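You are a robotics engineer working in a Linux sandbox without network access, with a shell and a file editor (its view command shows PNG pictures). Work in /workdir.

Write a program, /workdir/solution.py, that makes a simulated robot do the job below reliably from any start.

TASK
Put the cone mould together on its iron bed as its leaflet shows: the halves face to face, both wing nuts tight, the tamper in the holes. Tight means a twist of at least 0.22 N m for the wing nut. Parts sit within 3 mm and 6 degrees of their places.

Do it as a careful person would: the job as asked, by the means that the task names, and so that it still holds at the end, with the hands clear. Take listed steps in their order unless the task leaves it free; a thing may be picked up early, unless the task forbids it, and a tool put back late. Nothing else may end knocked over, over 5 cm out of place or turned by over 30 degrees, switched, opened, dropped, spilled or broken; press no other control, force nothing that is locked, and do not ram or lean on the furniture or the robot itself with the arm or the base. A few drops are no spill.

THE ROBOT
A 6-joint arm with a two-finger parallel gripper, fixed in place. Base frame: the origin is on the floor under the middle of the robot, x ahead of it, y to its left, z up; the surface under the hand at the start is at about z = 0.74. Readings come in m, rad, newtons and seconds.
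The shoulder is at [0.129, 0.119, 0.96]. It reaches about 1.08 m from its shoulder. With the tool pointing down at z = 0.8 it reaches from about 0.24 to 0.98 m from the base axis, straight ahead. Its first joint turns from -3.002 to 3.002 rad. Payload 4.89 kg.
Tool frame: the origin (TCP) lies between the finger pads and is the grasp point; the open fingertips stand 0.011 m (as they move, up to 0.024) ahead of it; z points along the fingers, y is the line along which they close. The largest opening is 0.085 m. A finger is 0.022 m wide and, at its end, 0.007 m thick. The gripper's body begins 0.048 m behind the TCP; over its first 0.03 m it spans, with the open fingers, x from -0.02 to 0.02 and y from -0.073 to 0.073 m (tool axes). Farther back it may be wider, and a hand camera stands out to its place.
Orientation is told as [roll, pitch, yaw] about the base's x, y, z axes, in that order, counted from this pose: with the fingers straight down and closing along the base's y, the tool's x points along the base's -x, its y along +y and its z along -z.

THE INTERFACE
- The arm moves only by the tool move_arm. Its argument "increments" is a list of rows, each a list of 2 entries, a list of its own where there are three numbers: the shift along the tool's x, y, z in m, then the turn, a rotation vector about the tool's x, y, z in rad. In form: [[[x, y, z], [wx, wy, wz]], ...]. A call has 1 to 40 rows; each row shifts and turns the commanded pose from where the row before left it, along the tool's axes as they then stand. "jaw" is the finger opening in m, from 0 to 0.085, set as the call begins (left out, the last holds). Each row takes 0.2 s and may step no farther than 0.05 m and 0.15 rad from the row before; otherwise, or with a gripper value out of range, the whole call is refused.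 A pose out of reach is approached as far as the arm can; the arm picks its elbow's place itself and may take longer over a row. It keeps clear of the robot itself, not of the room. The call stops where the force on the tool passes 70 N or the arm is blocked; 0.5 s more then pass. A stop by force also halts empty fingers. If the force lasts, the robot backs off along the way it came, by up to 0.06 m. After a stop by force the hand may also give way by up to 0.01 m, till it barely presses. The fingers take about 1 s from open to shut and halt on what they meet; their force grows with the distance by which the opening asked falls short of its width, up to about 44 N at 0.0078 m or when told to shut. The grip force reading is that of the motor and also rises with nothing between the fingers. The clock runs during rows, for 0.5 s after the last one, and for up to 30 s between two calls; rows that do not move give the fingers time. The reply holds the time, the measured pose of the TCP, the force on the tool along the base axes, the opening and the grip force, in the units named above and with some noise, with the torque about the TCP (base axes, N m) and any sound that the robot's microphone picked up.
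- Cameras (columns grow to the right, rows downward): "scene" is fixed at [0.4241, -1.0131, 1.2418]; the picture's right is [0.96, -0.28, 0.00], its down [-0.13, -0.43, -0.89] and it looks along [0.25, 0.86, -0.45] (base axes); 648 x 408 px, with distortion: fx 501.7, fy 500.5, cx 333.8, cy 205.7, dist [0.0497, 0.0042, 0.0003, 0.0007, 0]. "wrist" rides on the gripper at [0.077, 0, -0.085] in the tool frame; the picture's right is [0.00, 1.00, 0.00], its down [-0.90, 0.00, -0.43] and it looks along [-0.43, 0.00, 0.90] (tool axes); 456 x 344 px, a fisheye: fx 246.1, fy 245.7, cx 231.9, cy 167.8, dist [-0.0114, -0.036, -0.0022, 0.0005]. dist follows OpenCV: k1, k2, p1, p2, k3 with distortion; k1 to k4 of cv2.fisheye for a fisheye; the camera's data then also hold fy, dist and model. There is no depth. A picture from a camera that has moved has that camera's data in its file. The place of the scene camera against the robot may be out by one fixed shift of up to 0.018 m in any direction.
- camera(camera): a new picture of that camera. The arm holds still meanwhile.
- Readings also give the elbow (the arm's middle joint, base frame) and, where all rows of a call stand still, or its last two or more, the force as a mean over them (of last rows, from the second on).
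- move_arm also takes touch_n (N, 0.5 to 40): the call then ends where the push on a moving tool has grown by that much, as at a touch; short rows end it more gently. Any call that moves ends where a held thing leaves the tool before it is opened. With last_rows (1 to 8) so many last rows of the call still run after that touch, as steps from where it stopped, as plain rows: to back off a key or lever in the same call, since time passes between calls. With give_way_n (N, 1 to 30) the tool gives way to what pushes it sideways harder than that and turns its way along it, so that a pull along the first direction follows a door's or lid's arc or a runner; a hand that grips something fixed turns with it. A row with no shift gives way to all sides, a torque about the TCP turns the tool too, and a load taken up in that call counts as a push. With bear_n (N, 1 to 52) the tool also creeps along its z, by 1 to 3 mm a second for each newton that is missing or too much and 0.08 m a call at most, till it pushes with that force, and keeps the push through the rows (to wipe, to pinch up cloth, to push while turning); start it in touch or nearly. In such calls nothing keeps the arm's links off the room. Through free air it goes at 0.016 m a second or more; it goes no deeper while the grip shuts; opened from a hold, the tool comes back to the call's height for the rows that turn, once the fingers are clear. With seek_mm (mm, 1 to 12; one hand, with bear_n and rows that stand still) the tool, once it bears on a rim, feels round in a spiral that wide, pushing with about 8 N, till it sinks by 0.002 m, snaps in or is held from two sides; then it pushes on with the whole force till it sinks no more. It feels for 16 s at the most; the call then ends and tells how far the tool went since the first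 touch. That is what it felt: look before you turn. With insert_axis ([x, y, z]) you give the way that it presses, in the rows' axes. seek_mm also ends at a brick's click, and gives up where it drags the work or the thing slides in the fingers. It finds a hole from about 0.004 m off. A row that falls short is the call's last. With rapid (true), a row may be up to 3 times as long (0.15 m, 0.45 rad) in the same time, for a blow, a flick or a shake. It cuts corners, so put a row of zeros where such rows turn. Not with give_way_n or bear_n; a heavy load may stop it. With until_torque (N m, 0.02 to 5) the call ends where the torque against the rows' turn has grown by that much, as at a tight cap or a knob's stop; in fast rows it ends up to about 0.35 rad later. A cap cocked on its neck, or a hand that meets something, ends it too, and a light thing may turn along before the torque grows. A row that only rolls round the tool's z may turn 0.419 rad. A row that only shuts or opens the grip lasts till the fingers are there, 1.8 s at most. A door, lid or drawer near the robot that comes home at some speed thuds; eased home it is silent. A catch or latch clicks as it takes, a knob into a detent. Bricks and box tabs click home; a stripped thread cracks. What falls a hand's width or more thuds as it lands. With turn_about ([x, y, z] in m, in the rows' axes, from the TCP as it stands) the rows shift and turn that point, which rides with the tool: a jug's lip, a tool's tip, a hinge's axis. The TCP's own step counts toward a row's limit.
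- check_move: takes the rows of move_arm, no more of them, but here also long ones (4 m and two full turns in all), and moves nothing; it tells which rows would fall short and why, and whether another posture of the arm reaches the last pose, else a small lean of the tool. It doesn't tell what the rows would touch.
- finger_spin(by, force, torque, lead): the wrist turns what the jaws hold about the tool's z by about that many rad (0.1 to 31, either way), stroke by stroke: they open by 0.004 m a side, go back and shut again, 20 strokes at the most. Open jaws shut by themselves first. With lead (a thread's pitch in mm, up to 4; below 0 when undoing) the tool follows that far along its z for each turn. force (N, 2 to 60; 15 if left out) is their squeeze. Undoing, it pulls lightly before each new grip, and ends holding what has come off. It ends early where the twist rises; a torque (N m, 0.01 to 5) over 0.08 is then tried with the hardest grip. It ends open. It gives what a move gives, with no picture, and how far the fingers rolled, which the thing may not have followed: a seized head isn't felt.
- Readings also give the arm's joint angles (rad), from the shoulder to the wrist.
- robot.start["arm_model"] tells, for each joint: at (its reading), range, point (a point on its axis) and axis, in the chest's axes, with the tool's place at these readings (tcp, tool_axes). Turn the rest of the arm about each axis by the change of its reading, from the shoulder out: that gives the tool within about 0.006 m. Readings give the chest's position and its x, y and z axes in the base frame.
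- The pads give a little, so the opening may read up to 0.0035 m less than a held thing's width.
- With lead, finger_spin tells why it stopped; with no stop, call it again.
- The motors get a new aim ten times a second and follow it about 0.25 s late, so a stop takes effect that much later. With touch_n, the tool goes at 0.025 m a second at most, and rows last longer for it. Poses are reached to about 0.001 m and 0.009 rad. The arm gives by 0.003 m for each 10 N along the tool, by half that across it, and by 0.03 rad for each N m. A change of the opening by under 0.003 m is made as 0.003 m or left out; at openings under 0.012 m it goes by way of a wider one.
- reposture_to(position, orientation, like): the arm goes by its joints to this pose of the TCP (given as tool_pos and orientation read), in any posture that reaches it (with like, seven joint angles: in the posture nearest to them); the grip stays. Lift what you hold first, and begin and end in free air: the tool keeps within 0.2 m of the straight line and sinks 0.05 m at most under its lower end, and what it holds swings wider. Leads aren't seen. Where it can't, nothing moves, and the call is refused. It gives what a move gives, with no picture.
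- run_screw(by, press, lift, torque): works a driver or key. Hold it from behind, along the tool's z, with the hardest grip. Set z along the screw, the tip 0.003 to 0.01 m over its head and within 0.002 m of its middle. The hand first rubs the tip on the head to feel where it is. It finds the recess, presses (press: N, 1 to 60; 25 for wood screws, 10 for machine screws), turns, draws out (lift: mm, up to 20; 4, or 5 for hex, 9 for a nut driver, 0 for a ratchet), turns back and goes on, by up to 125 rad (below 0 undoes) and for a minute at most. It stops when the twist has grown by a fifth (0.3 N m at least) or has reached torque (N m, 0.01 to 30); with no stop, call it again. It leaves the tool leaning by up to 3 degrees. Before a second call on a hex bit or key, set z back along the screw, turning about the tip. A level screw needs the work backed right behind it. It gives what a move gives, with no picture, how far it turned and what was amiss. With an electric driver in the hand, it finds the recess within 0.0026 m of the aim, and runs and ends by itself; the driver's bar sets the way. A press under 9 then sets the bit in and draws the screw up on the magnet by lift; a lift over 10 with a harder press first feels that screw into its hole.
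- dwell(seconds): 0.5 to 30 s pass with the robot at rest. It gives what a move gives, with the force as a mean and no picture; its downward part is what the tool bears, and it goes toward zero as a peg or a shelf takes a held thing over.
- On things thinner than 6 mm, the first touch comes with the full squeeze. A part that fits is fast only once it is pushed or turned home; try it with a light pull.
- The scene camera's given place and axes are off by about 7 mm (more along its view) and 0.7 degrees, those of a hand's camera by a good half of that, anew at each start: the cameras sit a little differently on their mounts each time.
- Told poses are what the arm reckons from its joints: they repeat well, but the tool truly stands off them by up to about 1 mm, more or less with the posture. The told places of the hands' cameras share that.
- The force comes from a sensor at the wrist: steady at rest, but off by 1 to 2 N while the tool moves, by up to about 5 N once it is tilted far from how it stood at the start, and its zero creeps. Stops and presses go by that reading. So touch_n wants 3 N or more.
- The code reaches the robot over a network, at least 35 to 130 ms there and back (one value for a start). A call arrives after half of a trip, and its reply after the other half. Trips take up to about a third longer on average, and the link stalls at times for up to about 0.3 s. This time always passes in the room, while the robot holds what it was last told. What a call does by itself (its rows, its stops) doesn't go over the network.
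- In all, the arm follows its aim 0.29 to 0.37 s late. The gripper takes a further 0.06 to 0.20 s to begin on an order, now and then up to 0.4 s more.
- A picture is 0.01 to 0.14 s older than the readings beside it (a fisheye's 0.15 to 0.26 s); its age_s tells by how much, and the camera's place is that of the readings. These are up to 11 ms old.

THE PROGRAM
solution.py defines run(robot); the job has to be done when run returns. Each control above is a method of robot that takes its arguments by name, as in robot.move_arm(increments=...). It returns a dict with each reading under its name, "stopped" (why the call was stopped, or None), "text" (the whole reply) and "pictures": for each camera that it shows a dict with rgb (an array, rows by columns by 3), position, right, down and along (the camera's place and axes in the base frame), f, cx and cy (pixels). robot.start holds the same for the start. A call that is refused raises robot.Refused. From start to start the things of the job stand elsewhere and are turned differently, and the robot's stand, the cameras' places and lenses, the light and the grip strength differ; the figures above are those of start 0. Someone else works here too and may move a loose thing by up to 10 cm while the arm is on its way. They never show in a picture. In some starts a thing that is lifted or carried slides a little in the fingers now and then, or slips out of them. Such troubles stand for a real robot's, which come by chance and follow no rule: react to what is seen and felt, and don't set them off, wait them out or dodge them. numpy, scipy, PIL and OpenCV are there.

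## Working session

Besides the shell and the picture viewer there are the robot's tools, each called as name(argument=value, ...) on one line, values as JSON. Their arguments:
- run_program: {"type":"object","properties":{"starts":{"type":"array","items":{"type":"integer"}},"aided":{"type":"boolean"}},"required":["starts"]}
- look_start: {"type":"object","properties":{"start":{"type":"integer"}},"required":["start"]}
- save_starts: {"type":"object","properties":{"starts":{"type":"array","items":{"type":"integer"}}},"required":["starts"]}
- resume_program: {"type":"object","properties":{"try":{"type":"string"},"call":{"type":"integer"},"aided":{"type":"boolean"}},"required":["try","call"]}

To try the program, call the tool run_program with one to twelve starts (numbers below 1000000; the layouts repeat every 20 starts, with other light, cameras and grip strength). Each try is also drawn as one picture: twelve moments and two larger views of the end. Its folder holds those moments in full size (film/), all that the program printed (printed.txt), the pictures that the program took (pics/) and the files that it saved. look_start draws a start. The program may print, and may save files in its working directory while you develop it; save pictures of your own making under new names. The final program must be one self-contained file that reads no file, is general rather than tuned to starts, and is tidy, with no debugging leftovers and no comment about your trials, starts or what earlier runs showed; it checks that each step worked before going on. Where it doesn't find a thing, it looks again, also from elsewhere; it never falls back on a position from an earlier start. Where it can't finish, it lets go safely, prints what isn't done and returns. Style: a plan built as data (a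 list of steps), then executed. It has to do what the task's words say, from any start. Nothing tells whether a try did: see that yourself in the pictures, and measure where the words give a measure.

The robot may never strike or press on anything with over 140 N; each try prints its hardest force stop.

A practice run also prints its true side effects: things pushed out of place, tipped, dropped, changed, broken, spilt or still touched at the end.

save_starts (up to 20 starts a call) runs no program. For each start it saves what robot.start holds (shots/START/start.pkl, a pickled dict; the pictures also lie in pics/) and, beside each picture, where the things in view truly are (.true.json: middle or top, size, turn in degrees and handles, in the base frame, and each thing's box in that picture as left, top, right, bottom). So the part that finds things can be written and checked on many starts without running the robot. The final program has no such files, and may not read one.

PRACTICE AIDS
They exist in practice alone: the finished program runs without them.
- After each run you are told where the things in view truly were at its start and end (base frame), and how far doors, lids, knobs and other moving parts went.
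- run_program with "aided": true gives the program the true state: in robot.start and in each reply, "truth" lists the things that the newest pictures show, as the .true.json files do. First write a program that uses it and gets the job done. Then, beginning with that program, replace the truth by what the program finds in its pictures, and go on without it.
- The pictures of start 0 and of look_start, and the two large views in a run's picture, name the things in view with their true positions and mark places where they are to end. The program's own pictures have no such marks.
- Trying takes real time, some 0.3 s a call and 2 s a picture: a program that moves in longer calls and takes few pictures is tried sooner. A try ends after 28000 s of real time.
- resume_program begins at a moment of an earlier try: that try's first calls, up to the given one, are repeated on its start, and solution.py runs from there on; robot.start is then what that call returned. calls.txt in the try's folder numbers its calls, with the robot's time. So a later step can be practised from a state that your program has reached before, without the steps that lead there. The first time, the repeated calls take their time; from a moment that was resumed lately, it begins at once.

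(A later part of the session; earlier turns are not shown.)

```bash
cd /workdir; ls runs/003_start0 runs/003_start0/pics | head -30; head -32 runs/003_start0/printed.txt | cut -c1-200; head -5 runs/003_start0/calls.txt | cut -c1-300; cat > dev/mont.py <<'E'
import cv2, numpy as np, pickle
def load(run):
    import glob
    return pickle.load(open(glob.glob(f'/workdir/runs/{run:03d}_*/log.pkl')[0],'rb'))
def pic(r): return list(r['pictures'].values())[0]
def grid(ims,n,path):
    ims=list(ims)
    while len(ims)%n: ims.append(np.zeros_like(ims[0]))
    cv2.imwrite(path,np.vstack([np.hstack(ims[j:j+n]) for j in range(0,len(ims),n)])[...,::-1])
def crop(im,c,w,h,s):
    M=np.array([[s,0,s*(w/2-c[0])],[0,s,s*(h/2-c[1])]],float)
    return cv2.warpAffine(im,M,(int(w*s),int(h*s)),flags=cv2.INTER_CUBIC)
E
python3 -c "
import sys; sys.path.insert(0,'dev')
from mont import *
L=load(3)
print([r['tag'] for r in L])
grid([crop(pic(L[2])['rgb'][::-1,::-1].copy(),(228,172),456,344,3.5)],1,'v/a.png')
grid([crop(pic(r)['rgb'],(228,160),340,250,2.5) for r in L if r['tag']=='bed'],2,'v/b.png')
"
```

```text
runs/003_start0:
calls.txt
film
film.png
log.pkl
pics
printed.txt
solution.py

runs/003_start0/pics:
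000_scene.json
000_scene.png
000_wrist.json
000_wrist.png
002_wrist.json
002_wrist.png
003_scene.json
003_scene.png
005_wrist.json
005_wrist.png
012_wrist.json
012_wrist.png
014_wrist.json
014_wrist.png
017_wrist.json
017_wrist.png
019_wrist.json
019_wrist.png
024_wrist.json
024_wrist.png
go [ 0.72 -0.35  1.  ] err [ 0.5 -0.2 -0.2] [0. 0. 0.] None [-0.1, 0.8, 0.4] 0.0852 []
time: 3.1
tool_pos: [0.7205, -0.3502, 0.9998]
orientation: [0.0, 0.0, 0.0]
wrist_force: [-0.1, 0.8, 0.4]
wrist_torque: [-0.11, -0.01, -0.02]
width: 0.0852
grasp_force: 0.0
joint angles: [-0.667, 0.625, 0.0, 1.108, 1.733, 1.571, -0.668]
elbow: [0.2601, -0.1481, 1.305]
joints allow a turn about the tool's z of: [3.665, -2.269]
chest position: [0.0001, -0.0001, 0.9599]
chest axes: [[1.0, 0.0, 0.0], [0.0, 1.0, 0.0], [0.0, 0.0, 1.0]]
['stopped', 'text', 'taken', 'truth', 'pictures', 'tag', 'state']
go [ 0.9056 -0.37    0.9686] err [-0.4 -0.4  0.9] [ 0.0035  0.001  -0.0001] None [-1.6, -1.1, -0.2] 0.0852 []
go [ 0.72 -0.35  1.  ] err [ 0.3  0.3 -0.9] [-0.007 -0.007 -0.002] None [0.1, -0.5, -0.1] 0.0852 []
go [ 0.7203 -0.3497  0.92  ] err [-0.6  0.  -0.4] [0.002 0.003 0.   ] None [-0.3, -0.3, 0.4] 0.0852 []
go [ 0.775  -0.3465  0.92  ] err [ 0.5 -0.3  0.6] [0.0022 0.0039 0.006 ] None [0.4, 0.2, 0.2] 0.0852 []
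go [ 0.775  -0.3465  0.8645] err [ 0.3  0.4 -0.1] [-0.     0.003  0.001] None [0.7, -0.2, 0.0] 0.0852 []
go [ 0.7615 -0.36    0.8645] err [ 0.  -0.1 -0.6] [0.002 0.    0.   ] None [0.3, 0.2, 0.1] 0.0852 []
go [ 0.775  -0.3735  0.8645] err [-0.3  0.   0.1] [-0.002 -0.003  0.001] None [-0.1, 0.1, 0.7] 0.0852 []
go [ 0.7877 -0.3645  0.8645] err [-3.3 -2.   0.2] [-0.0069 -0.0018 -0.374 ] None [0.2, 0.8, 0.1] 0.0852 []
go [ 0.7844 -0.3665  0.92  ] err [-0.2  0.2 -0.2] [-0.     0.    -0.002] None [0.3, -0.4, -0.8] 0.0852 []
go [ 0.775  -0.1608  0.92  ] err [-0.3 -0.1  0.2] [-0.0022 -0.0039 -0.    ] None [-0.3, -0.3, 0.7] 0.0852 []
go [ 0.775  -0.1608  0.8555] err [-0.1  0.2  0.1] [0.001 0.005 0.001] None [0.0, -0.7, 0.2] 0.0852 []
go [ 0.7658 -0.17    0.8555] err [-0.8  0.4  0.2] [0.003 0.    0.002] None [0.2, 0.4, 0.4] 0.0852 []
go [ 0.775  -0.1792  0.8555] err [ 0.8 -0.3 -0.2] [0.    0.    0.003] None [0.1, 0.3, 0.1] 0.0852 []
go [ 0.7837 -0.1731  0.8555] err [-0.3  1.   0.3] [-1.00e-04  2.20e-03 -1.56e-01] None [0.5, -0.2, 0.1] 0.0852 []
go [ 0.7834 -0.1721  0.92  ] err [-0.3 -0.1  0. ] [-0.    -0.    -0.002] None [-0.3, -0.3, -0.1] 0.0852 []
go [ 0.571  -0.1533  0.92  ] err [ 0.5 -1.1 -0.3] [-0.0025 -0.0017  0.004 ] None [0.6, 0.2, 1.0] 0.0852 []
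go [ 0.571  -0.1533  0.7994] err [-0.4  0.5 -0.2] [ 0.002 -0.004 -0.001] None [0.0, -0.5, 0.5] 0.0852 []
go [ 0.5833 -0.141   0.7994] err [ 0.6  0.  -0.6] [-0.     0.007  0.003] None [0.2, -0.1, -0.1] 0.0852 []
1 3.1 s move_arm
2 3.3 s camera
3 3.4 s camera
4 6.0 s move_arm
5 6.1 s camera
['over', 'scene', 'leaflet', 'bed', 'bed', 'bed', 'bed', 'rest', 'rest', 'rest', 'rest', 'tamper', 'tamper', 'tamper', 'tamper', 'plate', 'plate', 'plate', 'plate', 'nut', 'nut', 'nut', 'nut', 'clamp', 'clamp', 'clamp', 'clamp', 'half', 'half', 'half', 'half']
```

View /workdir/v/a.png

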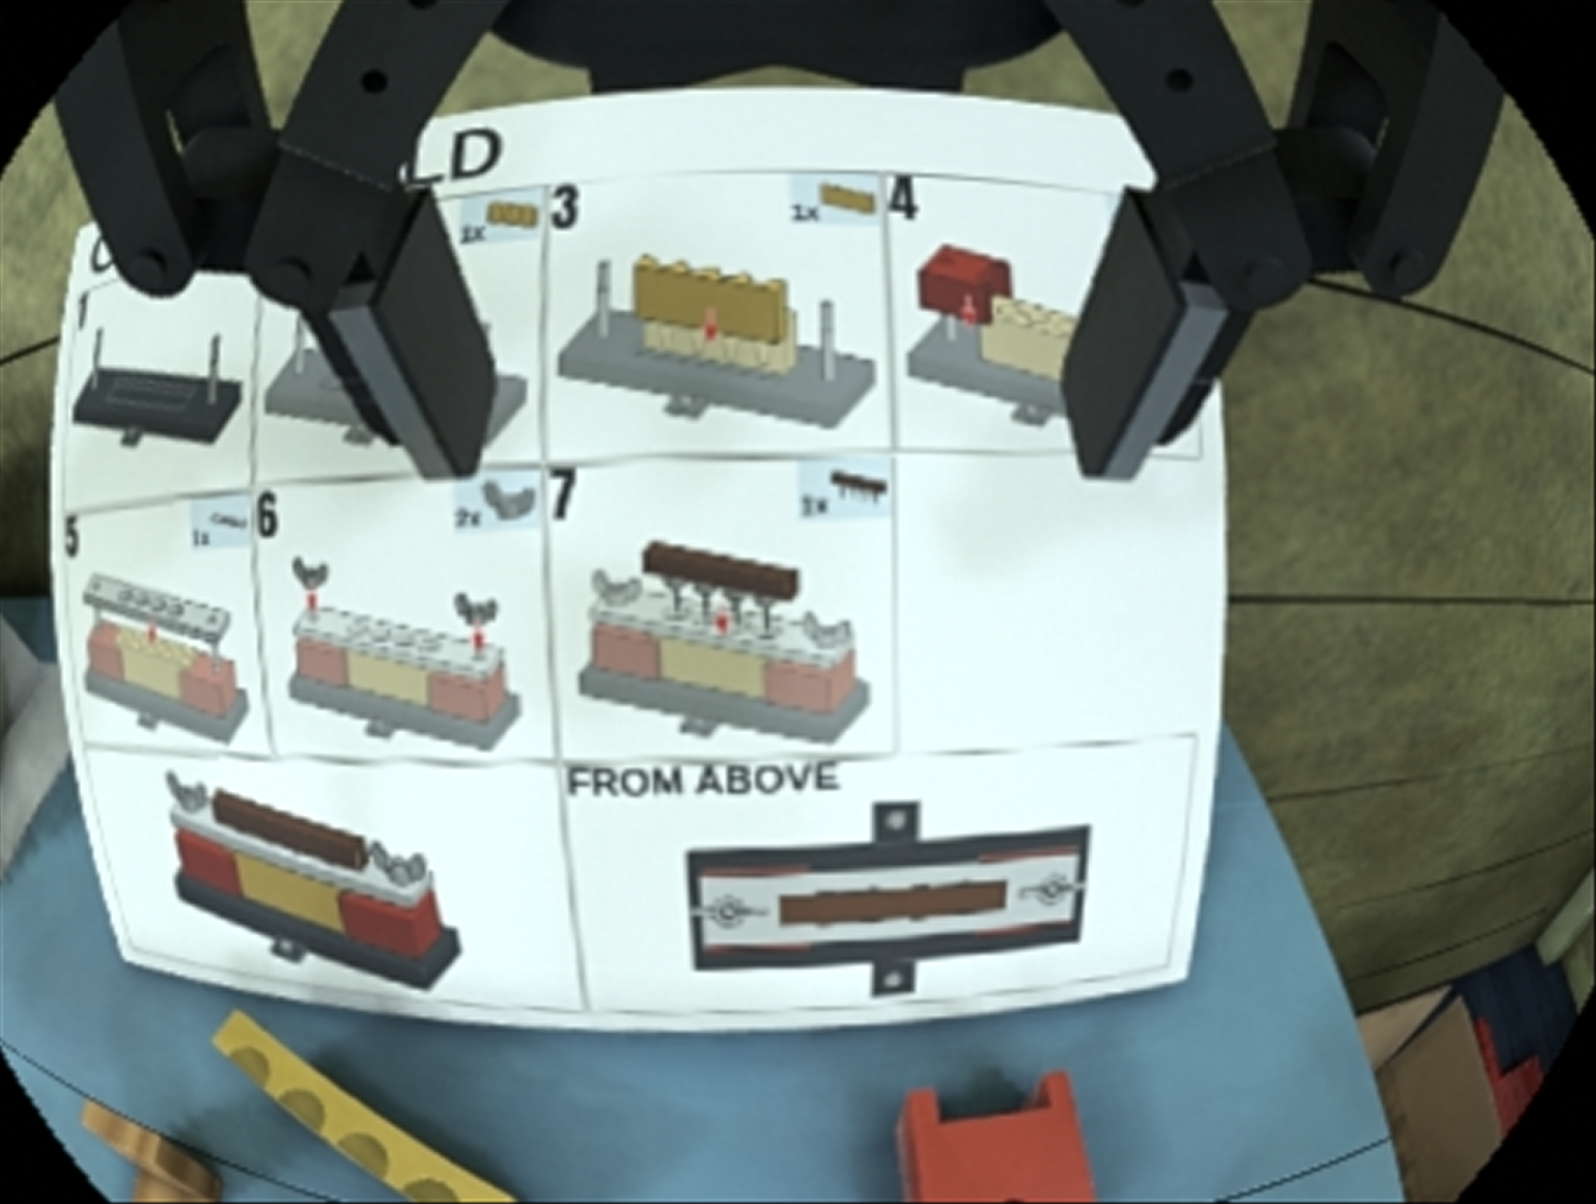

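View /workdir/v/b.png

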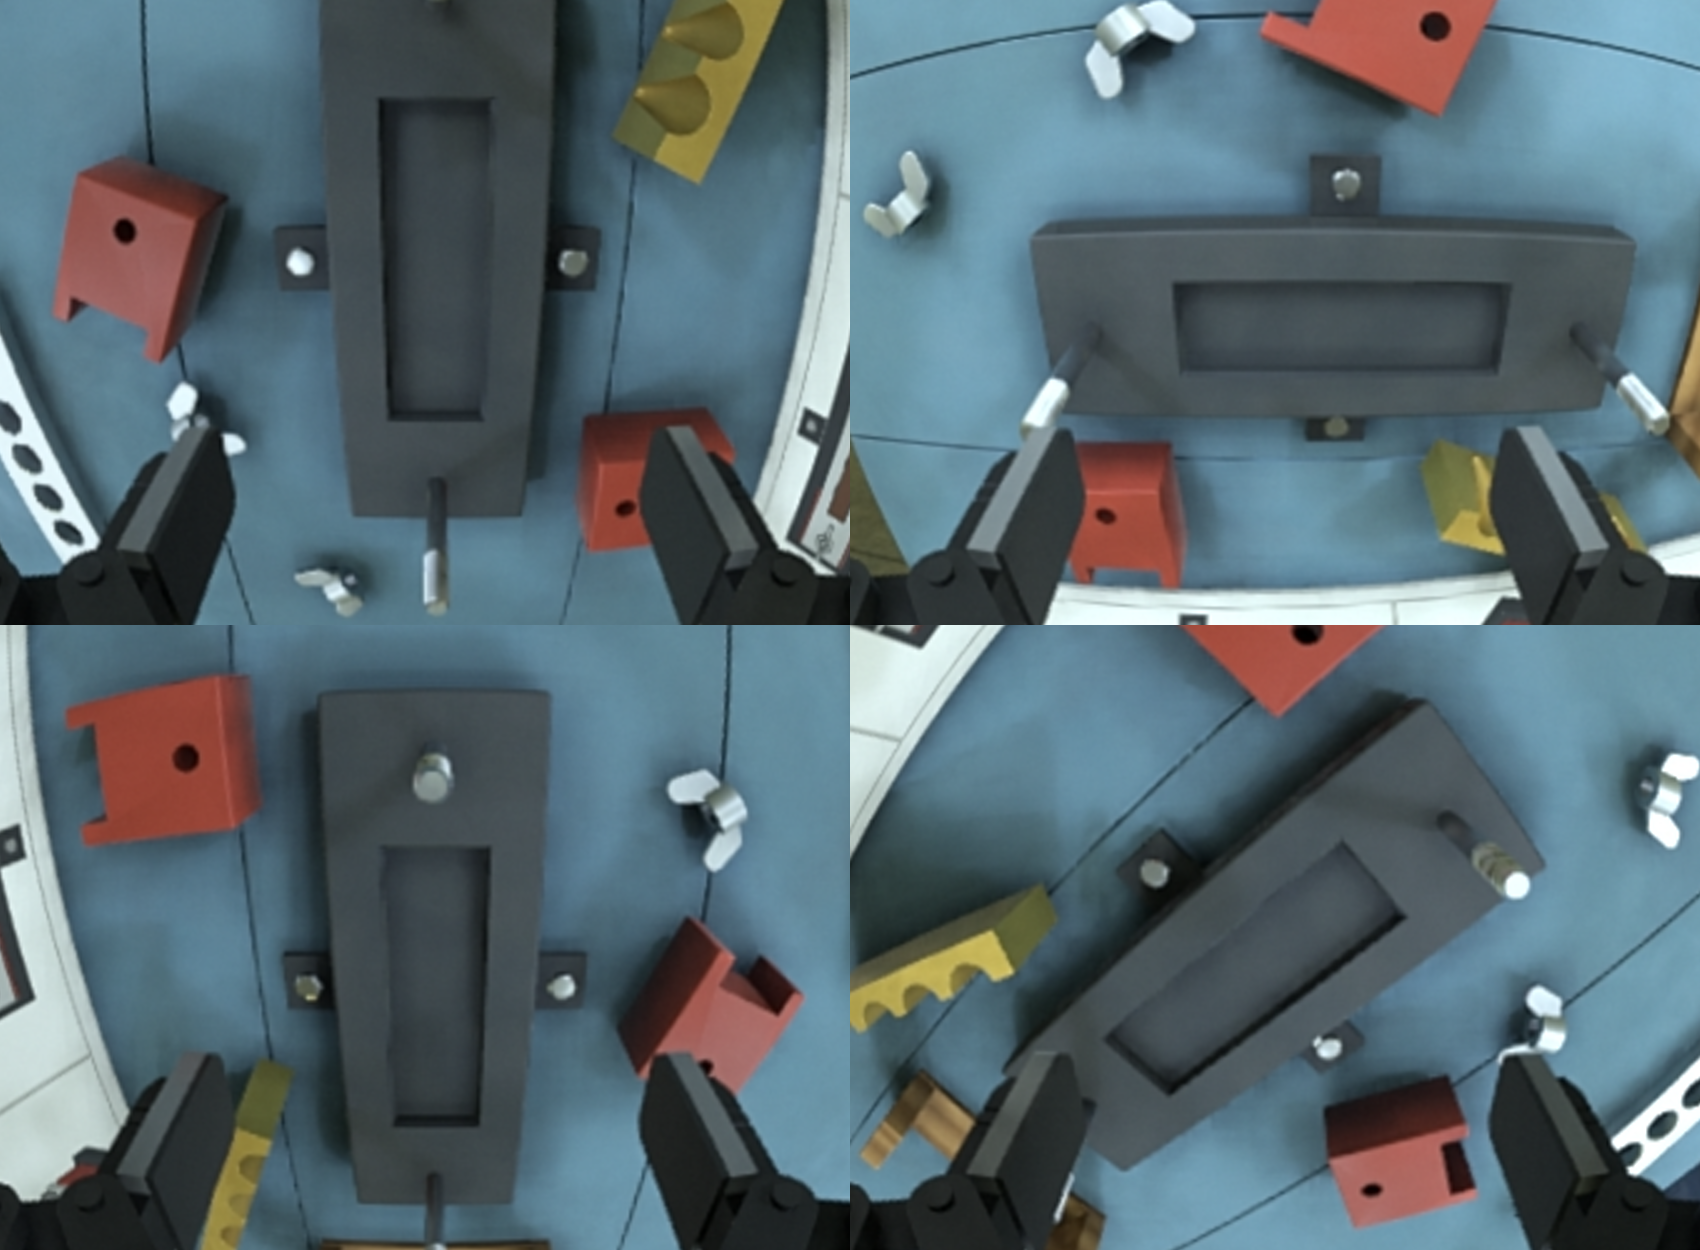

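```bash
cd /workdir; python3 -c "
import sys; sys.path.insert(0,'dev')
from mont import *
L=load(3)
grid([crop(pic(r)['rgb'],(232,168),240,240,1.8) for r in L if r['tag'] in('tamper','rest')]+[crop(pic(r)['rgb'],(232,168),90,90,4.8) for r in L if r['tag'] in('nut',)]+[crop(pic(r)['rgb'],(232,168),160,160,2.7) for r in L if r['tag'] in('half',)],4,'v/b.png')
"
```

```text
(no output)
```

View /workdir/v/b.png

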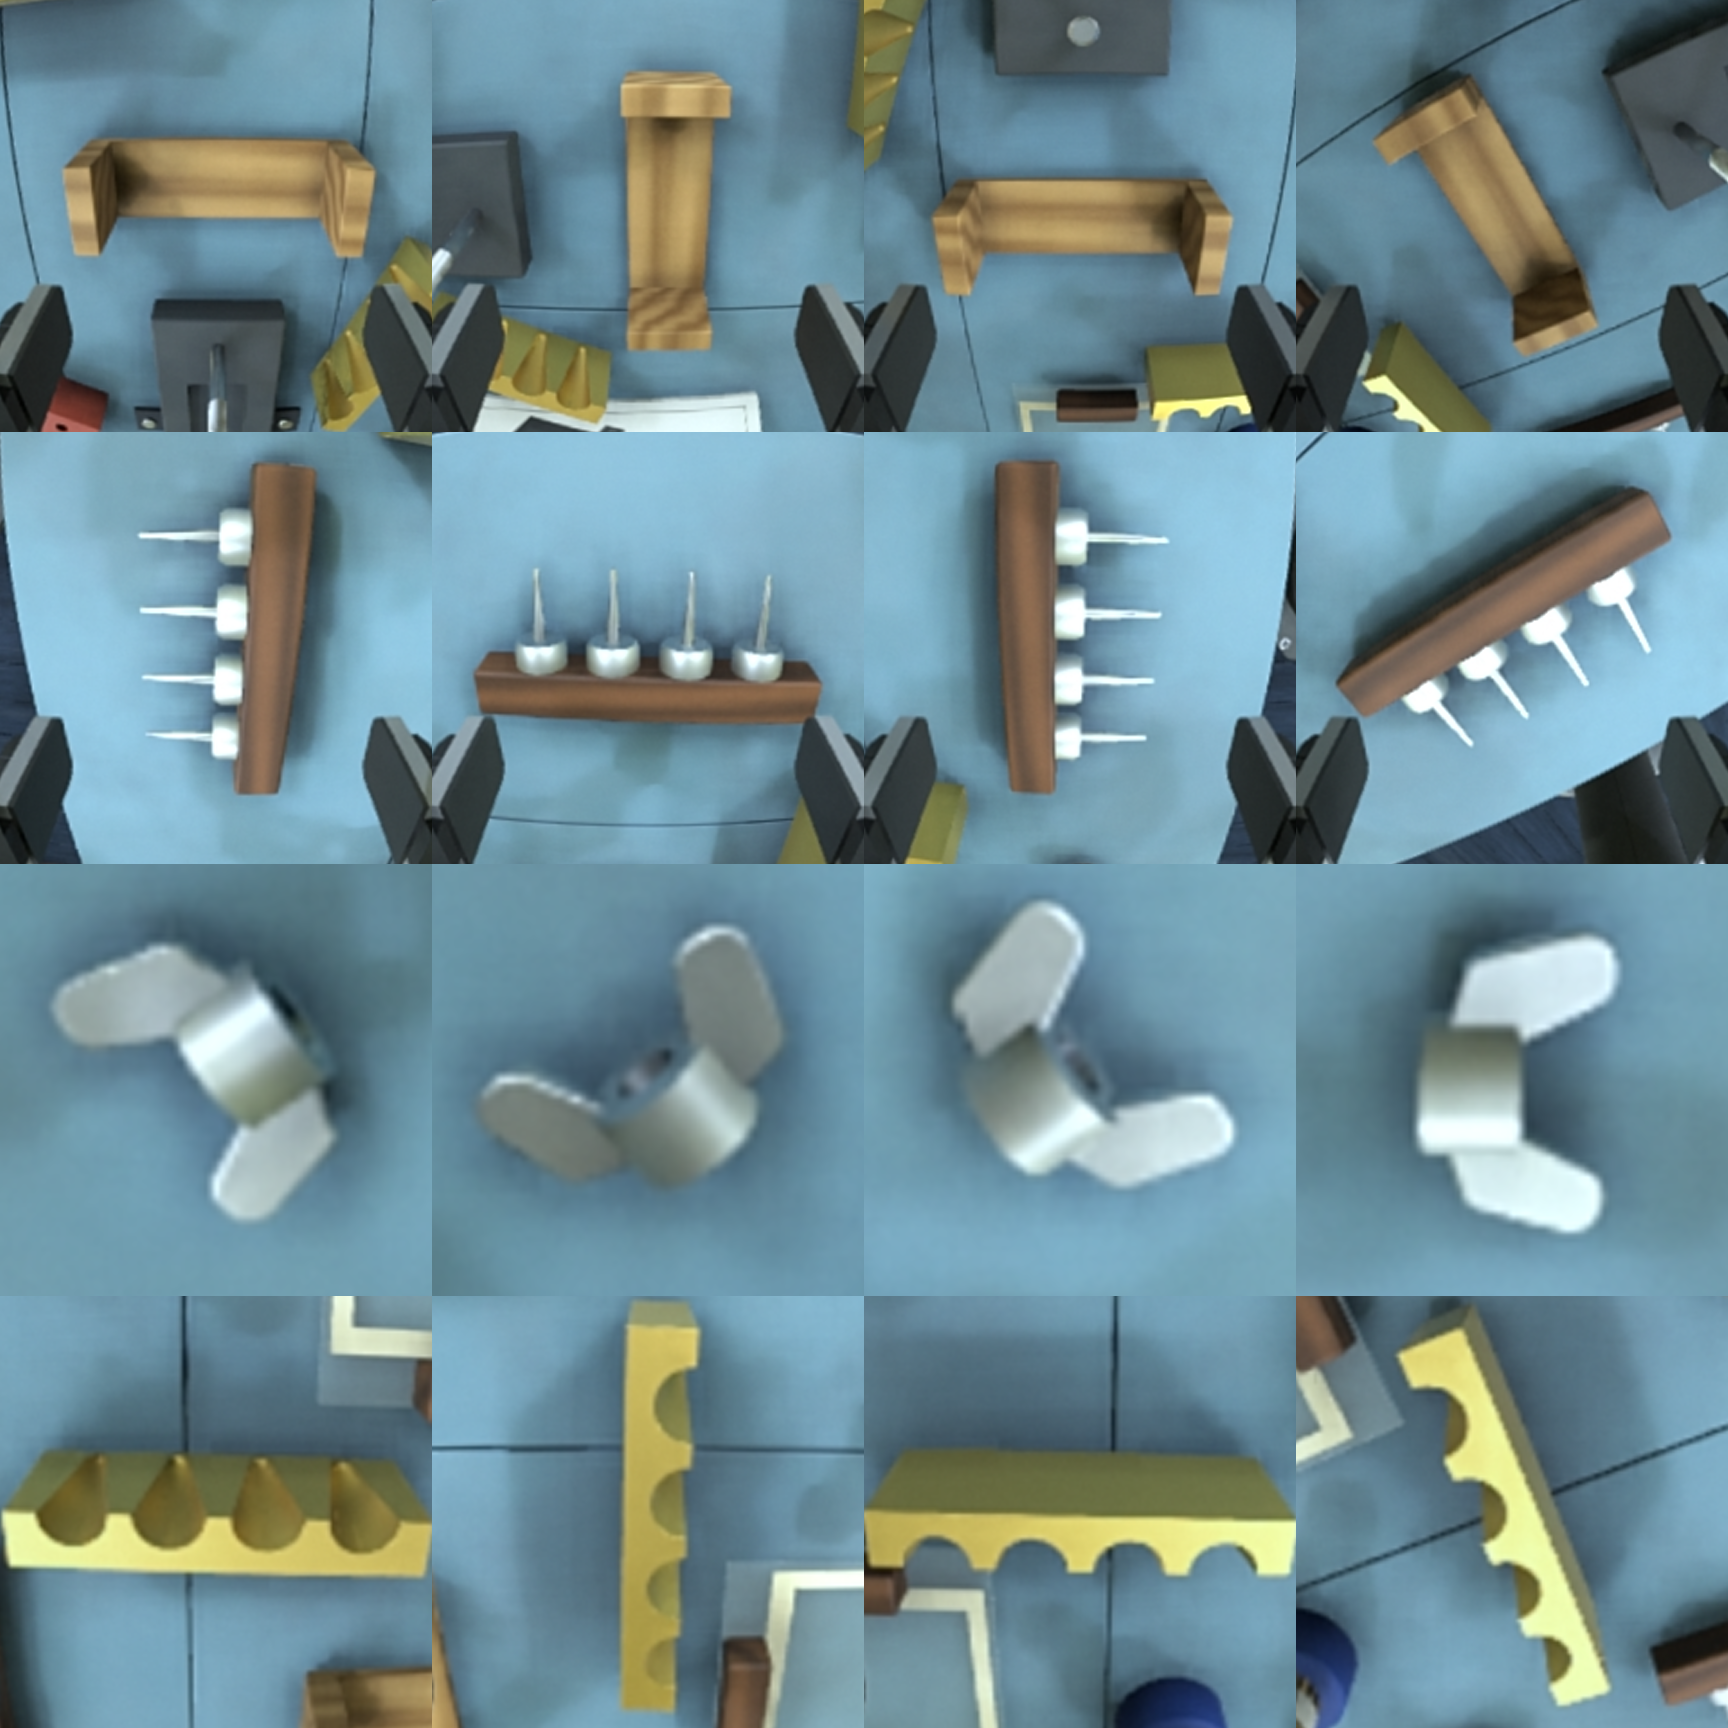

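```bash
cd /workdir; cat > dev/base.py <<'E'
import pickle
import numpy as np, cv2
from scipy.spatial.transform import Rotation as Rot
R0=np.diag([-1.,1,-1])
Z=[[0,0,0],[0,0,0]]
def rv(v): return Rot.from_rotvec(v).as_matrix()
def logR(R): return Rot.from_matrix(R).as_rotvec()
def pose(r): return np.array(r['tool_pos']), Rot.from_euler('xyz',r['orientation']).as_matrix()@R0
def down(yaw): return rv([0,0,yaw])@R0
class Arm:
    def __init__(s,robot):
        s.robot=robot; s.r=robot.start; s.log=[]; s.cmd=pose(s.r); s.track=True
    def rows(s,p1,R1,step=0.04,turn=0.13):
        p0,Ra=s.cmd if s.track else pose(s.r)
        p1=np.array(p1,float)
        w=logR(Ra.T@R1); n=max(1,int(np.ceil(max(np.linalg.norm(p1-p0)/step,np.linalg.norm(w)/turn))))
        out=[];R=Ra
        for i in range(n):
            out.append([(R.T@(p1-p0)/n).tolist(),(w/n).tolist()]); R=R@rv(w/n)
        return out
    def go(s,p,R,step=0.04,still=2,**k):
        rows=s.rows(p,R,step)+[Z]*still
        while rows:
            s.r=s.robot.move_arm(increments=rows[:40],**k); rows=rows[40:]
        q,Q=pose(s.r); s.cmd=(np.array(p,float),R)
        print('go',np.round(p,4),'err',np.round((q-p)*1000,1),np.round(logR(Q@R.T),4),s.r['stopped'],s.r['wrist_force'],s.r['width'])
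        return s.r
    def look(s,tag,cam='wrist'):
        r=dict(s.robot.camera(camera=cam)); r['tag']=tag; r['state']=s.r; s.log.append(r); return r
    def save(s): pickle.dump(s.log,open('log.pkl','wb'))
CAM=np.array([0.077,0,-0.085]); ALONG=np.array([-0.431,0,0.9024])
def view(target,dist,yaw,lean=0.0):
    R=down(yaw)@rv([0,lean,0])
    return np.array(target)-R@(CAM+dist*ALONG),R
E
cat dev/base.py > solution.py; cat >> solution.py <<'E'
def run(robot):
    a=Arm(robot)
    p=np.array([0.72,-0.35,0.95]); R=down(0)
    a.go(p,R)
    for i in range(3): a.go(p,R)
    for i in range(6): p=p+[0.0002,0,0]; a.go(p,R)
    for i in range(6): p=p-[0.0002,0,0.0002]; a.go(p,R)
    for i in range(4): R=R@rv([0.002,0,0.002]); a.go(p,R)
    for i in range(4): p=p+np.random.randn(3)*0.02; a.go(p,R)
    print('side')
    for yaw in (0.0,-1.2,-1.85):
        a.go([0.54,-0.62,0.96],down(yaw)); a.look('hand','scene')
    for j in (0.06,0.04,0.016,0.0):
        a.go([0.54,-0.62,0.96],down(-1.85),jaw=j,still=6); a.look('hand','scene'); print(a.r['grasp_force'])
    a.go([0.54,-0.62,0.96],down(-0.28),jaw=0.085,still=6); a.look('hand','scene')
    a.go([0.6,-0.2,0.9],down(1.5))
    for j in (0.085,0.07,0.06,0.05,0.04,0.03,0.016,0.008,0.0):
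        a.go([0.58,-0.27,0.80],down(1.5),jaw=j,still=6); a.look('fingers')
    a.go([0.65,-0.3,0.92],down(0),jaw=0.085)
    B=[0.775,-0.36,0.77]
    for yaw,lean,d in [(-1.57,0,.24),(-1.57,-0.5,.24),(-0.7,0,.24),(0,0,.22),(0,-0.5,.25),(0.7,0.4,.23),(1.57,0,.24),(1.57,-0.5,.24),(2.2,0.3,.25)]:
        a.go(*view(B,d,yaw,lean)); a.look('bed')
    a.go([0.65,-0.3,0.92],down(0))
    for name,t,d in [('rest',[0.775,-0.175,0.76],0.2),('tamper',[0.571,-0.141,0.749],0.16),('plate',[0.571,-0.45,0.745],0.17),('nut',[0.724,-0.508,0.748],0.14),('clamp',[0.668,-0.332,0.757],0.2),('half',[0.68,-0.062,0.763],0.19)]:
        p0,R0_=a.cmd
        a.go([p0[0],p0[1],0.92],R0_); a.go([t[0],t[1],0.92],down(0))
        for yaw,lean in ((-1.5,0),(-0.4,0.4),(0.6,-0.3),(1.7,0)):
            a.go(*view(t,d,yaw,lean)); a.look(name)
    a.save()
E
```

```text
(no output)
```

run_program(starts=[0])

```text
start 0: the program ran to its end; ended at 224 s after 139 calls; force stops 0; side effects: none; picture: runs/004_start0/film.png
truly, at the start (base frame, m): mould half middle [0.864, -0.247, 0.763], turned -113.0 degrees; end clamp middle [0.668, -0.332, 0.757], turned 66.0 degrees; mould half middle [0.68, -0.062, 0.763], turned 178.0 degrees; end clamp middle [0.865, -0.431, 0.757], turned -178.0 degrees; filling plate middle [0.571, -0.45, 0.745], turned -81.0 degrees; pin tamper middle [0.571, -0.141, 0.749], turned 88.0 degrees; wing nut middle [0.724, -0.508, 0.748], turned -52.0 degrees; wing nut middle [0.677, -0.409, 0.748], turned 125.0 degrees; cork middle [0.57, 0.0, 0.75], turned -90.0 degrees; match holder middle [0.645, 0.04, 0.768], turned -90.0 degrees; cork middle [0.57, 0.06, 0.75], turned -90.0 degrees; cork middle [0.57, 0.12, 0.75], turned -90.0 degrees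; brass burner middle [0.645, 0.14, 0.768], turned -90.0 degrees; sliding lid middle [0.765, 0.047, 0.75], turned -90.0 degrees; cork middle [0.57, 0.18, 0.75], turned -90.0 degrees
truly, at the end (base frame, m): mould half middle [0.864, -0.247, 0.763], turned -113.0 degrees; end clamp middle [0.668, -0.332, 0.757], turned 66.0 degrees; mould half middle [0.68, -0.062, 0.763], turned 178.0 degrees; end clamp middle [0.865, -0.431, 0.757], turned -178.0 degrees; filling plate middle [0.599, -0.499, 0.745], turned -81.0 degrees; pin tamper middle [0.571, -0.141, 0.749], turned 88.0 degrees; wing nut middle [0.724, -0.508, 0.748], turned -52.0 degrees; wing nut middle [0.677, -0.409, 0.748], turned 125.0 degrees; sliding lid middle [0.765, 0.047, 0.75], turned -90.0 degrees; match holder middle [0.645, 0.04, 0.768], turned -90.0 degrees; cork middle [0.57, 0.0, 0.75], turned -90.0 degrees; brass burner middle [0.645, 0.14, 0.768], turned -90.0 degrees; cork middle [0.57, 0.06, 0.75], turned -90.0 degrees; mould leaflet middle [1.022, -0.302, 0.873], turned -88.0 degrees; cork middle [0.57, 0.12, 0.75], turned -90.0 degrees; gift box middle [0.765, 0.26, 0.777], turned -90.0 degrees
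] err [-0.1  4.5 -7.3] [-0.0248 -0.0032  0.002 ] None [0.3, -0.1, -1.6] 0.0852
go [ 0.571 -0.45   0.92 ] err [0.1 3.7 0.9] [-0.026 -0.002 -0.002] None [-0.1, 0.6, 0.8] 0.0852
go [ 0.5713 -0.4537  0.8134] err [0.8 1.3 0.8] [-0.0258 -0.0038 -0.001 ] None [0.4, 0.5, 0.0] 0.0852
go [ 0.5987 -0.4617  0.8066] err [0.7 1.  1. ] [-0.0246 -0.0036 -0.0012] None [0.7, 1.1, 0.2] 0.0852
go [ 0.5573 -0.4594  0.8115] err [0.3 1.4 0.6] [-0.0266 -0.0086 -0.0012] None [-0.2, -0.1, 0.3] 0.0852
go [ 0.5705 -0.4463  0.8134] err [0.9 0.9 0.2] [-0.0208 -0.0027  0.003 ] None [-0.9, 0.8, 0.6] 0.0852
go [ 0.5705 -0.4463  0.92  ] err [-0.4  4.4  0. ] [-0.0235 -0.0051  0.003 ] None [0.1, -0.5, -0.2] 0.0852
go [ 0.724 -0.508  0.92 ] err [-0.7  4.4  2.1] [-0.023  -0.009  -0.0001] None [-0.1, 0.1, 0.2] 0.0852
go [ 0.7252 -0.5246  0.7893] err [0.8 0.7 2.9] [-0.0258 -0.0039  0.002 ] None [-0.9, 0.6, 0.7] 0.0852
go [ 0.753  -0.5202  0.7796] err [-9.4 -0.1  5.4] [-0.1367 -0.0949 -0.3548] None [0.7, 0.8, 0.5] 0.0852
go [ 0.7271 -0.5059  0.7924] err [-3.8  9.4  1.4] [-0.1361 -0.0944 -0.355 ] None [-0.6, -0.8, -0.1] 0.0852
go [ 0.7219 -0.4915  0.7893] err [ 1.6  9.7 -1.5] [-0.1347 -0.0966 -0.3545] None [0.0, 0.5, 0.3] 0.0852
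go [ 0.7219 -0.4915  0.92  ] err [-7.7 29.3 -2.8] [-0.1347 -0.0966 -0.3545] None [-0.2, 0.0, 0.0] 0.0852
go [ 0.668 -0.332  0.92 ] err [ 52.   37.  -28.1] [-0.1356 -0.0935 -0.3519] None [0.0, -0.6, -0.1] 0.0852
go [ 0.6673 -0.3228  0.8525] err [ 60.   25.9 -28.1] [-0.1339 -0.0963 -0.3545] None [-0.4, 0.4, 0.4] 0.0852
go [ 0.6944 -0.3432  0.8485] err [ 50.9  17.6 -22.3] [-0.1399 -0.0927 -0.3545] None [0.9, 0.9, 0.2] 0.0852
go [ 0.6375 -0.3529  0.8455] err [ 51.6  37.4 -27.8] [-0.1356 -0.0953 -0.355 ] None [-1.0, -0.4, -0.2] 0.0852
go [ 0.6692 -0.3411  0.8525] err [ 53.6  26.8 -25.3] [-0.1344 -0.0927 -0.3518] None [-0.1, -0.5, 0.0] 0.0852
go [ 0.6692 -0.3411  0.92  ] err [ 48.5  37.1 -26.5] [-0.1345 -0.0926 -0.3538] None [-0.4, -0.3, -0.9] 0.0852
go [ 0.68  -0.062  0.92 ] err [145.5  14.  -57.3] [-0.1358 -0.0956 -0.3501] None [0.1, -0.5, 0.0] 0.0852
go [ 0.6797 -0.0571  0.8495] err [151.9   3.2 -57.7] [-0.1366 -0.0941 -0.3524] None [0.1, 0.1, 0.5] 0.0852
go [ 0.7069 -0.0734  0.8445] err [144.6  -5.5 -52.3] [-0.136  -0.0979 -0.3515] None [0.5, 0.6, -0.1] 0.0852
go [ 0.6551 -0.0791  0.8441] err [146.3  12.5 -57. ] [-0.14   -0.1012 -0.3524] None [-1.3, 0.1, -0.3] 0.0852
go [ 0.6806 -0.0668  0.8495] err [149.    3.8 -56.6] [-0.1366 -0.0966 -0.3524] None [-0.4, -0.6, 0.3] 0.0852
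```

```bash
cd /workdir; head -48 runs/004_start0/printed.txt | cut -c1-200; python3 -c "
import sys; sys.path.insert(0,'dev')
from mont import *
L=load(4)
grid([crop(pic(r)['rgb'],(324,204),330,408,1.3) for r in L if r['tag'] in('hand',)],4,'v/b.png')
"
```

```text
go [ 0.72 -0.35  0.95] err [ 0.2 -0.3  0.3] [0. 0. 0.] None [-0.1, 0.4, 0.7] 0.0852
go [ 0.72 -0.35  0.95] err [ 0.1 -0.4  0.1] [0. 0. 0.] None [0.1, 0.7, 0.5] 0.0852
go [ 0.72 -0.35  0.95] err [ 0.1 -0.4  0.1] [0. 0. 0.] None [-0.2, 0.6, 0.3] 0.0852
go [ 0.72 -0.35  0.95] err [ 0.1 -0.4  0.1] [0. 0. 0.] None [0.1, 0.9, 0.7] 0.0852
go [ 0.7202 -0.35    0.95  ] err [-0.1 -0.4  0.1] [0. 0. 0.] None [0.0, 0.9, 0.9] 0.0852
go [ 0.7204 -0.35    0.95  ] err [-0.3 -0.4  0.1] [0. 0. 0.] None [-0.1, 0.6, 0.6] 0.0852
go [ 0.7206 -0.35    0.95  ] err [ 0.7 -0.6 -0.1] [0. 0. 0.] None [0.1, 0.3, 1.1] 0.0852
go [ 0.7208 -0.35    0.95  ] err [ 0.5 -0.7 -0.1] [0. 0. 0.] None [0.0, 0.2, 1.0] 0.0852
go [ 0.721 -0.35   0.95 ] err [ 0.3 -0.7 -0.1] [0. 0. 0.] None [0.0, 0.0, 1.0] 0.0852
go [ 0.7212 -0.35    0.95  ] err [ 0.1 -0.7 -0.1] [0. 0. 0.] None [0.0, -0.1, 1.1] 0.0852
go [ 0.721  -0.35    0.9498] err [ 0.3 -0.7  0.1] [0. 0. 0.] None [-0.1, -0.2, 1.0] 0.0852
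go [ 0.7208 -0.35    0.9496] err [ 0.5 -0.7  0.3] [0. 0. 0.] None [0.1, 0.4, 1.1] 0.0852
go [ 0.7206 -0.35    0.9494] err [ 0.7 -0.7  0.5] [0. 0. 0.] None [0.3, 0.1, 0.8] 0.0852
go [ 0.7204 -0.35    0.9492] err [ 0.9 -0.7  0.7] [0. 0. 0.] None [0.2, 0.2, 1.0] 0.0852
go [ 0.7202 -0.35    0.949 ] err [ 0.  -0.3  0.1] [0. 0. 0.] None [-0.3, 0.1, 0.8] 0.0852
go [ 0.72   -0.35    0.9488] err [ 0.2 -0.3  0.2] [0. 0. 0.] None [0.1, -0.2, 1.0] 0.0852
go [ 0.72   -0.35    0.9488] err [ 0.2 -0.3  0.2] [0.002 0.    0.002] None [-0.1, 0.0, 0.8] 0.0852
go [ 0.72   -0.35    0.9488] err [ 0.2 -0.3  0.2] [0.004 0.    0.004] None [-0.1, 0.1, 1.1] 0.0852
go [ 0.72   -0.35    0.9488] err [ 0.3 -0.2  0.3] [-0.002  0.002 -0.003] None [-0.2, 0.0, 0.6] 0.0852
go [ 0.72   -0.35    0.9488] err [ 0.3 -0.2  0.3] [ 0.     0.002 -0.001] None [-0.2, 0.2, 0.5] 0.0852
go [ 0.7447 -0.3632  0.9217] err [0.3 0.1 0.3] [ 0.     0.002 -0.001] None [-0.4, -0.3, -0.3] 0.0852
go [ 0.7332 -0.3778  0.955 ] err [-0.1 -0.1  0.9] [ 0.     0.002 -0.001] None [-0.4, 0.5, -0.4] 0.0852
go [ 0.7295 -0.3824  0.9514] err [0.3 0.2 0.3] [ 0.     0.002 -0.001] None [0.8, -0.3, 0.8] 0.0852
go [ 0.7386 -0.3951  0.9547] err [-0.   0.2  0.5] [ 0.     0.002 -0.001] None [0.5, 0.5, -0.2] 0.0852
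side
go [ 0.54 -0.62  0.96] err [ 0.3 -0.2  0.3] [-0.003 -0.002  0.002] None [0.0, 0.2, 0.6] 0.0852
go [ 0.54 -0.62  0.96] err [ 0.6 -0.2  0.5] [-0.0028 -0.0011  0.001 ] None [-0.8, -0.1, 0.2] 0.0852
go [ 0.54 -0.62  0.96] err [ 0.5 -0.2  0.6] [-0.0029  0.0008  0.    ] None [-0.1, -0.4, 0.2] 0.0852
go [ 0.54 -0.62  0.96] err [ 0.5 -0.2  0.7] [-0.0034 -0.0011  0.    ] None [0.1, 0.2, 0.1] 0.0604
0.1
go [ 0.54 -0.62  0.96] err [ 0.5 -0.2  0.7] [-0.0034 -0.0011  0.    ] None [0.0, -0.1, 0.4] 0.0405
0.0
go [ 0.54 -0.62  0.96] err [ 0.5 -0.2  0.7] [-0.0034 -0.0011  0.    ] None [-0.2, 0.2, 0.0] 0.0163
0.1
go [ 0.54 -0.62  0.96] err [ 0.5 -0.2  0.7] [-0.0034 -0.0011  0.    ] None [0.3, 0.1, 0.1] 0.0
32.5
go [ 0.54 -0.62  0.96] err [ 0.6 -0.2  0. ] [ 0.0008 -0.0044 -0.004 ] None [0.3, 0.2, 0.2] 0.0848
go [ 0.6 -0.2  0.9] err [ 1.1 -0.1  0.2] [-0.0001 -0.002   0.003 ] None [-0.5, -0.4, 0.5] 0.0848
go [ 0.58 -0.27  0.8 ] err [ 1.  -0.1  0. ] [-0.0001 -0.002   0.003 ] None [0.1, 0.5, 0.1] 0.0848
go [ 0.58 -0.27  0.8 ] err [ 1.  -0.1  0. ] [-0.0001 -0.002   0.003 ] None [0.4, 0.3, 0.0] 0.07
go [ 0.58 -0.27  0.8 ] err [ 1.  -0.1  0. ] [-0.0001 -0.002   0.003 ] None [-0.1, 0.3, -0.2] 0.06
go [ 0.58 -0.27  0.8 ] err [ 1.  -0.1  0. ] [-0.0001 -0.002   0.003 ] None [0.0, 0.4, -0.2] 0.05
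go [ 0.58 -0.27  0.8 ] err [ 1.  -0.1  0. ] [-0.0001 -0.002   0.003 ] None [0.2, 0.7, 0.1] 0.0399
go [ 0.58 -0.27  0.8 ] err [ 1.  -0.1  0. ] [-0.0001 -0.002   0.003 ] None [0.2, 0.3, 0.0] 0.0299
go [ 0.58 -0.27  0.8 ] err [ 1.  -0.1  0. ] [-0.0001 -0.002   0.003 ] None [0.2, 0.2, 0.3] 0.016
go [ 0.58 -0.27  0.8 ] err [ 1.  -0.1  0. ] [-0.0001 -0.002   0.003 ] None [0.2, 0.4, 0.2] 0.008
go [ 0.58 -0.27  0.8 ] err [ 1.  -0.1  0. ] [-0.0001 -0.002   0.003 ] None [-0.2, 0.6, 0.2] 0.0
go [ 0.65 -0.3   0.92] err [ 0.9 -0.5  0.2] [-0.003 -0.004 -0.002] None [-0.4, 0.1, -0.2] 0.0852
```

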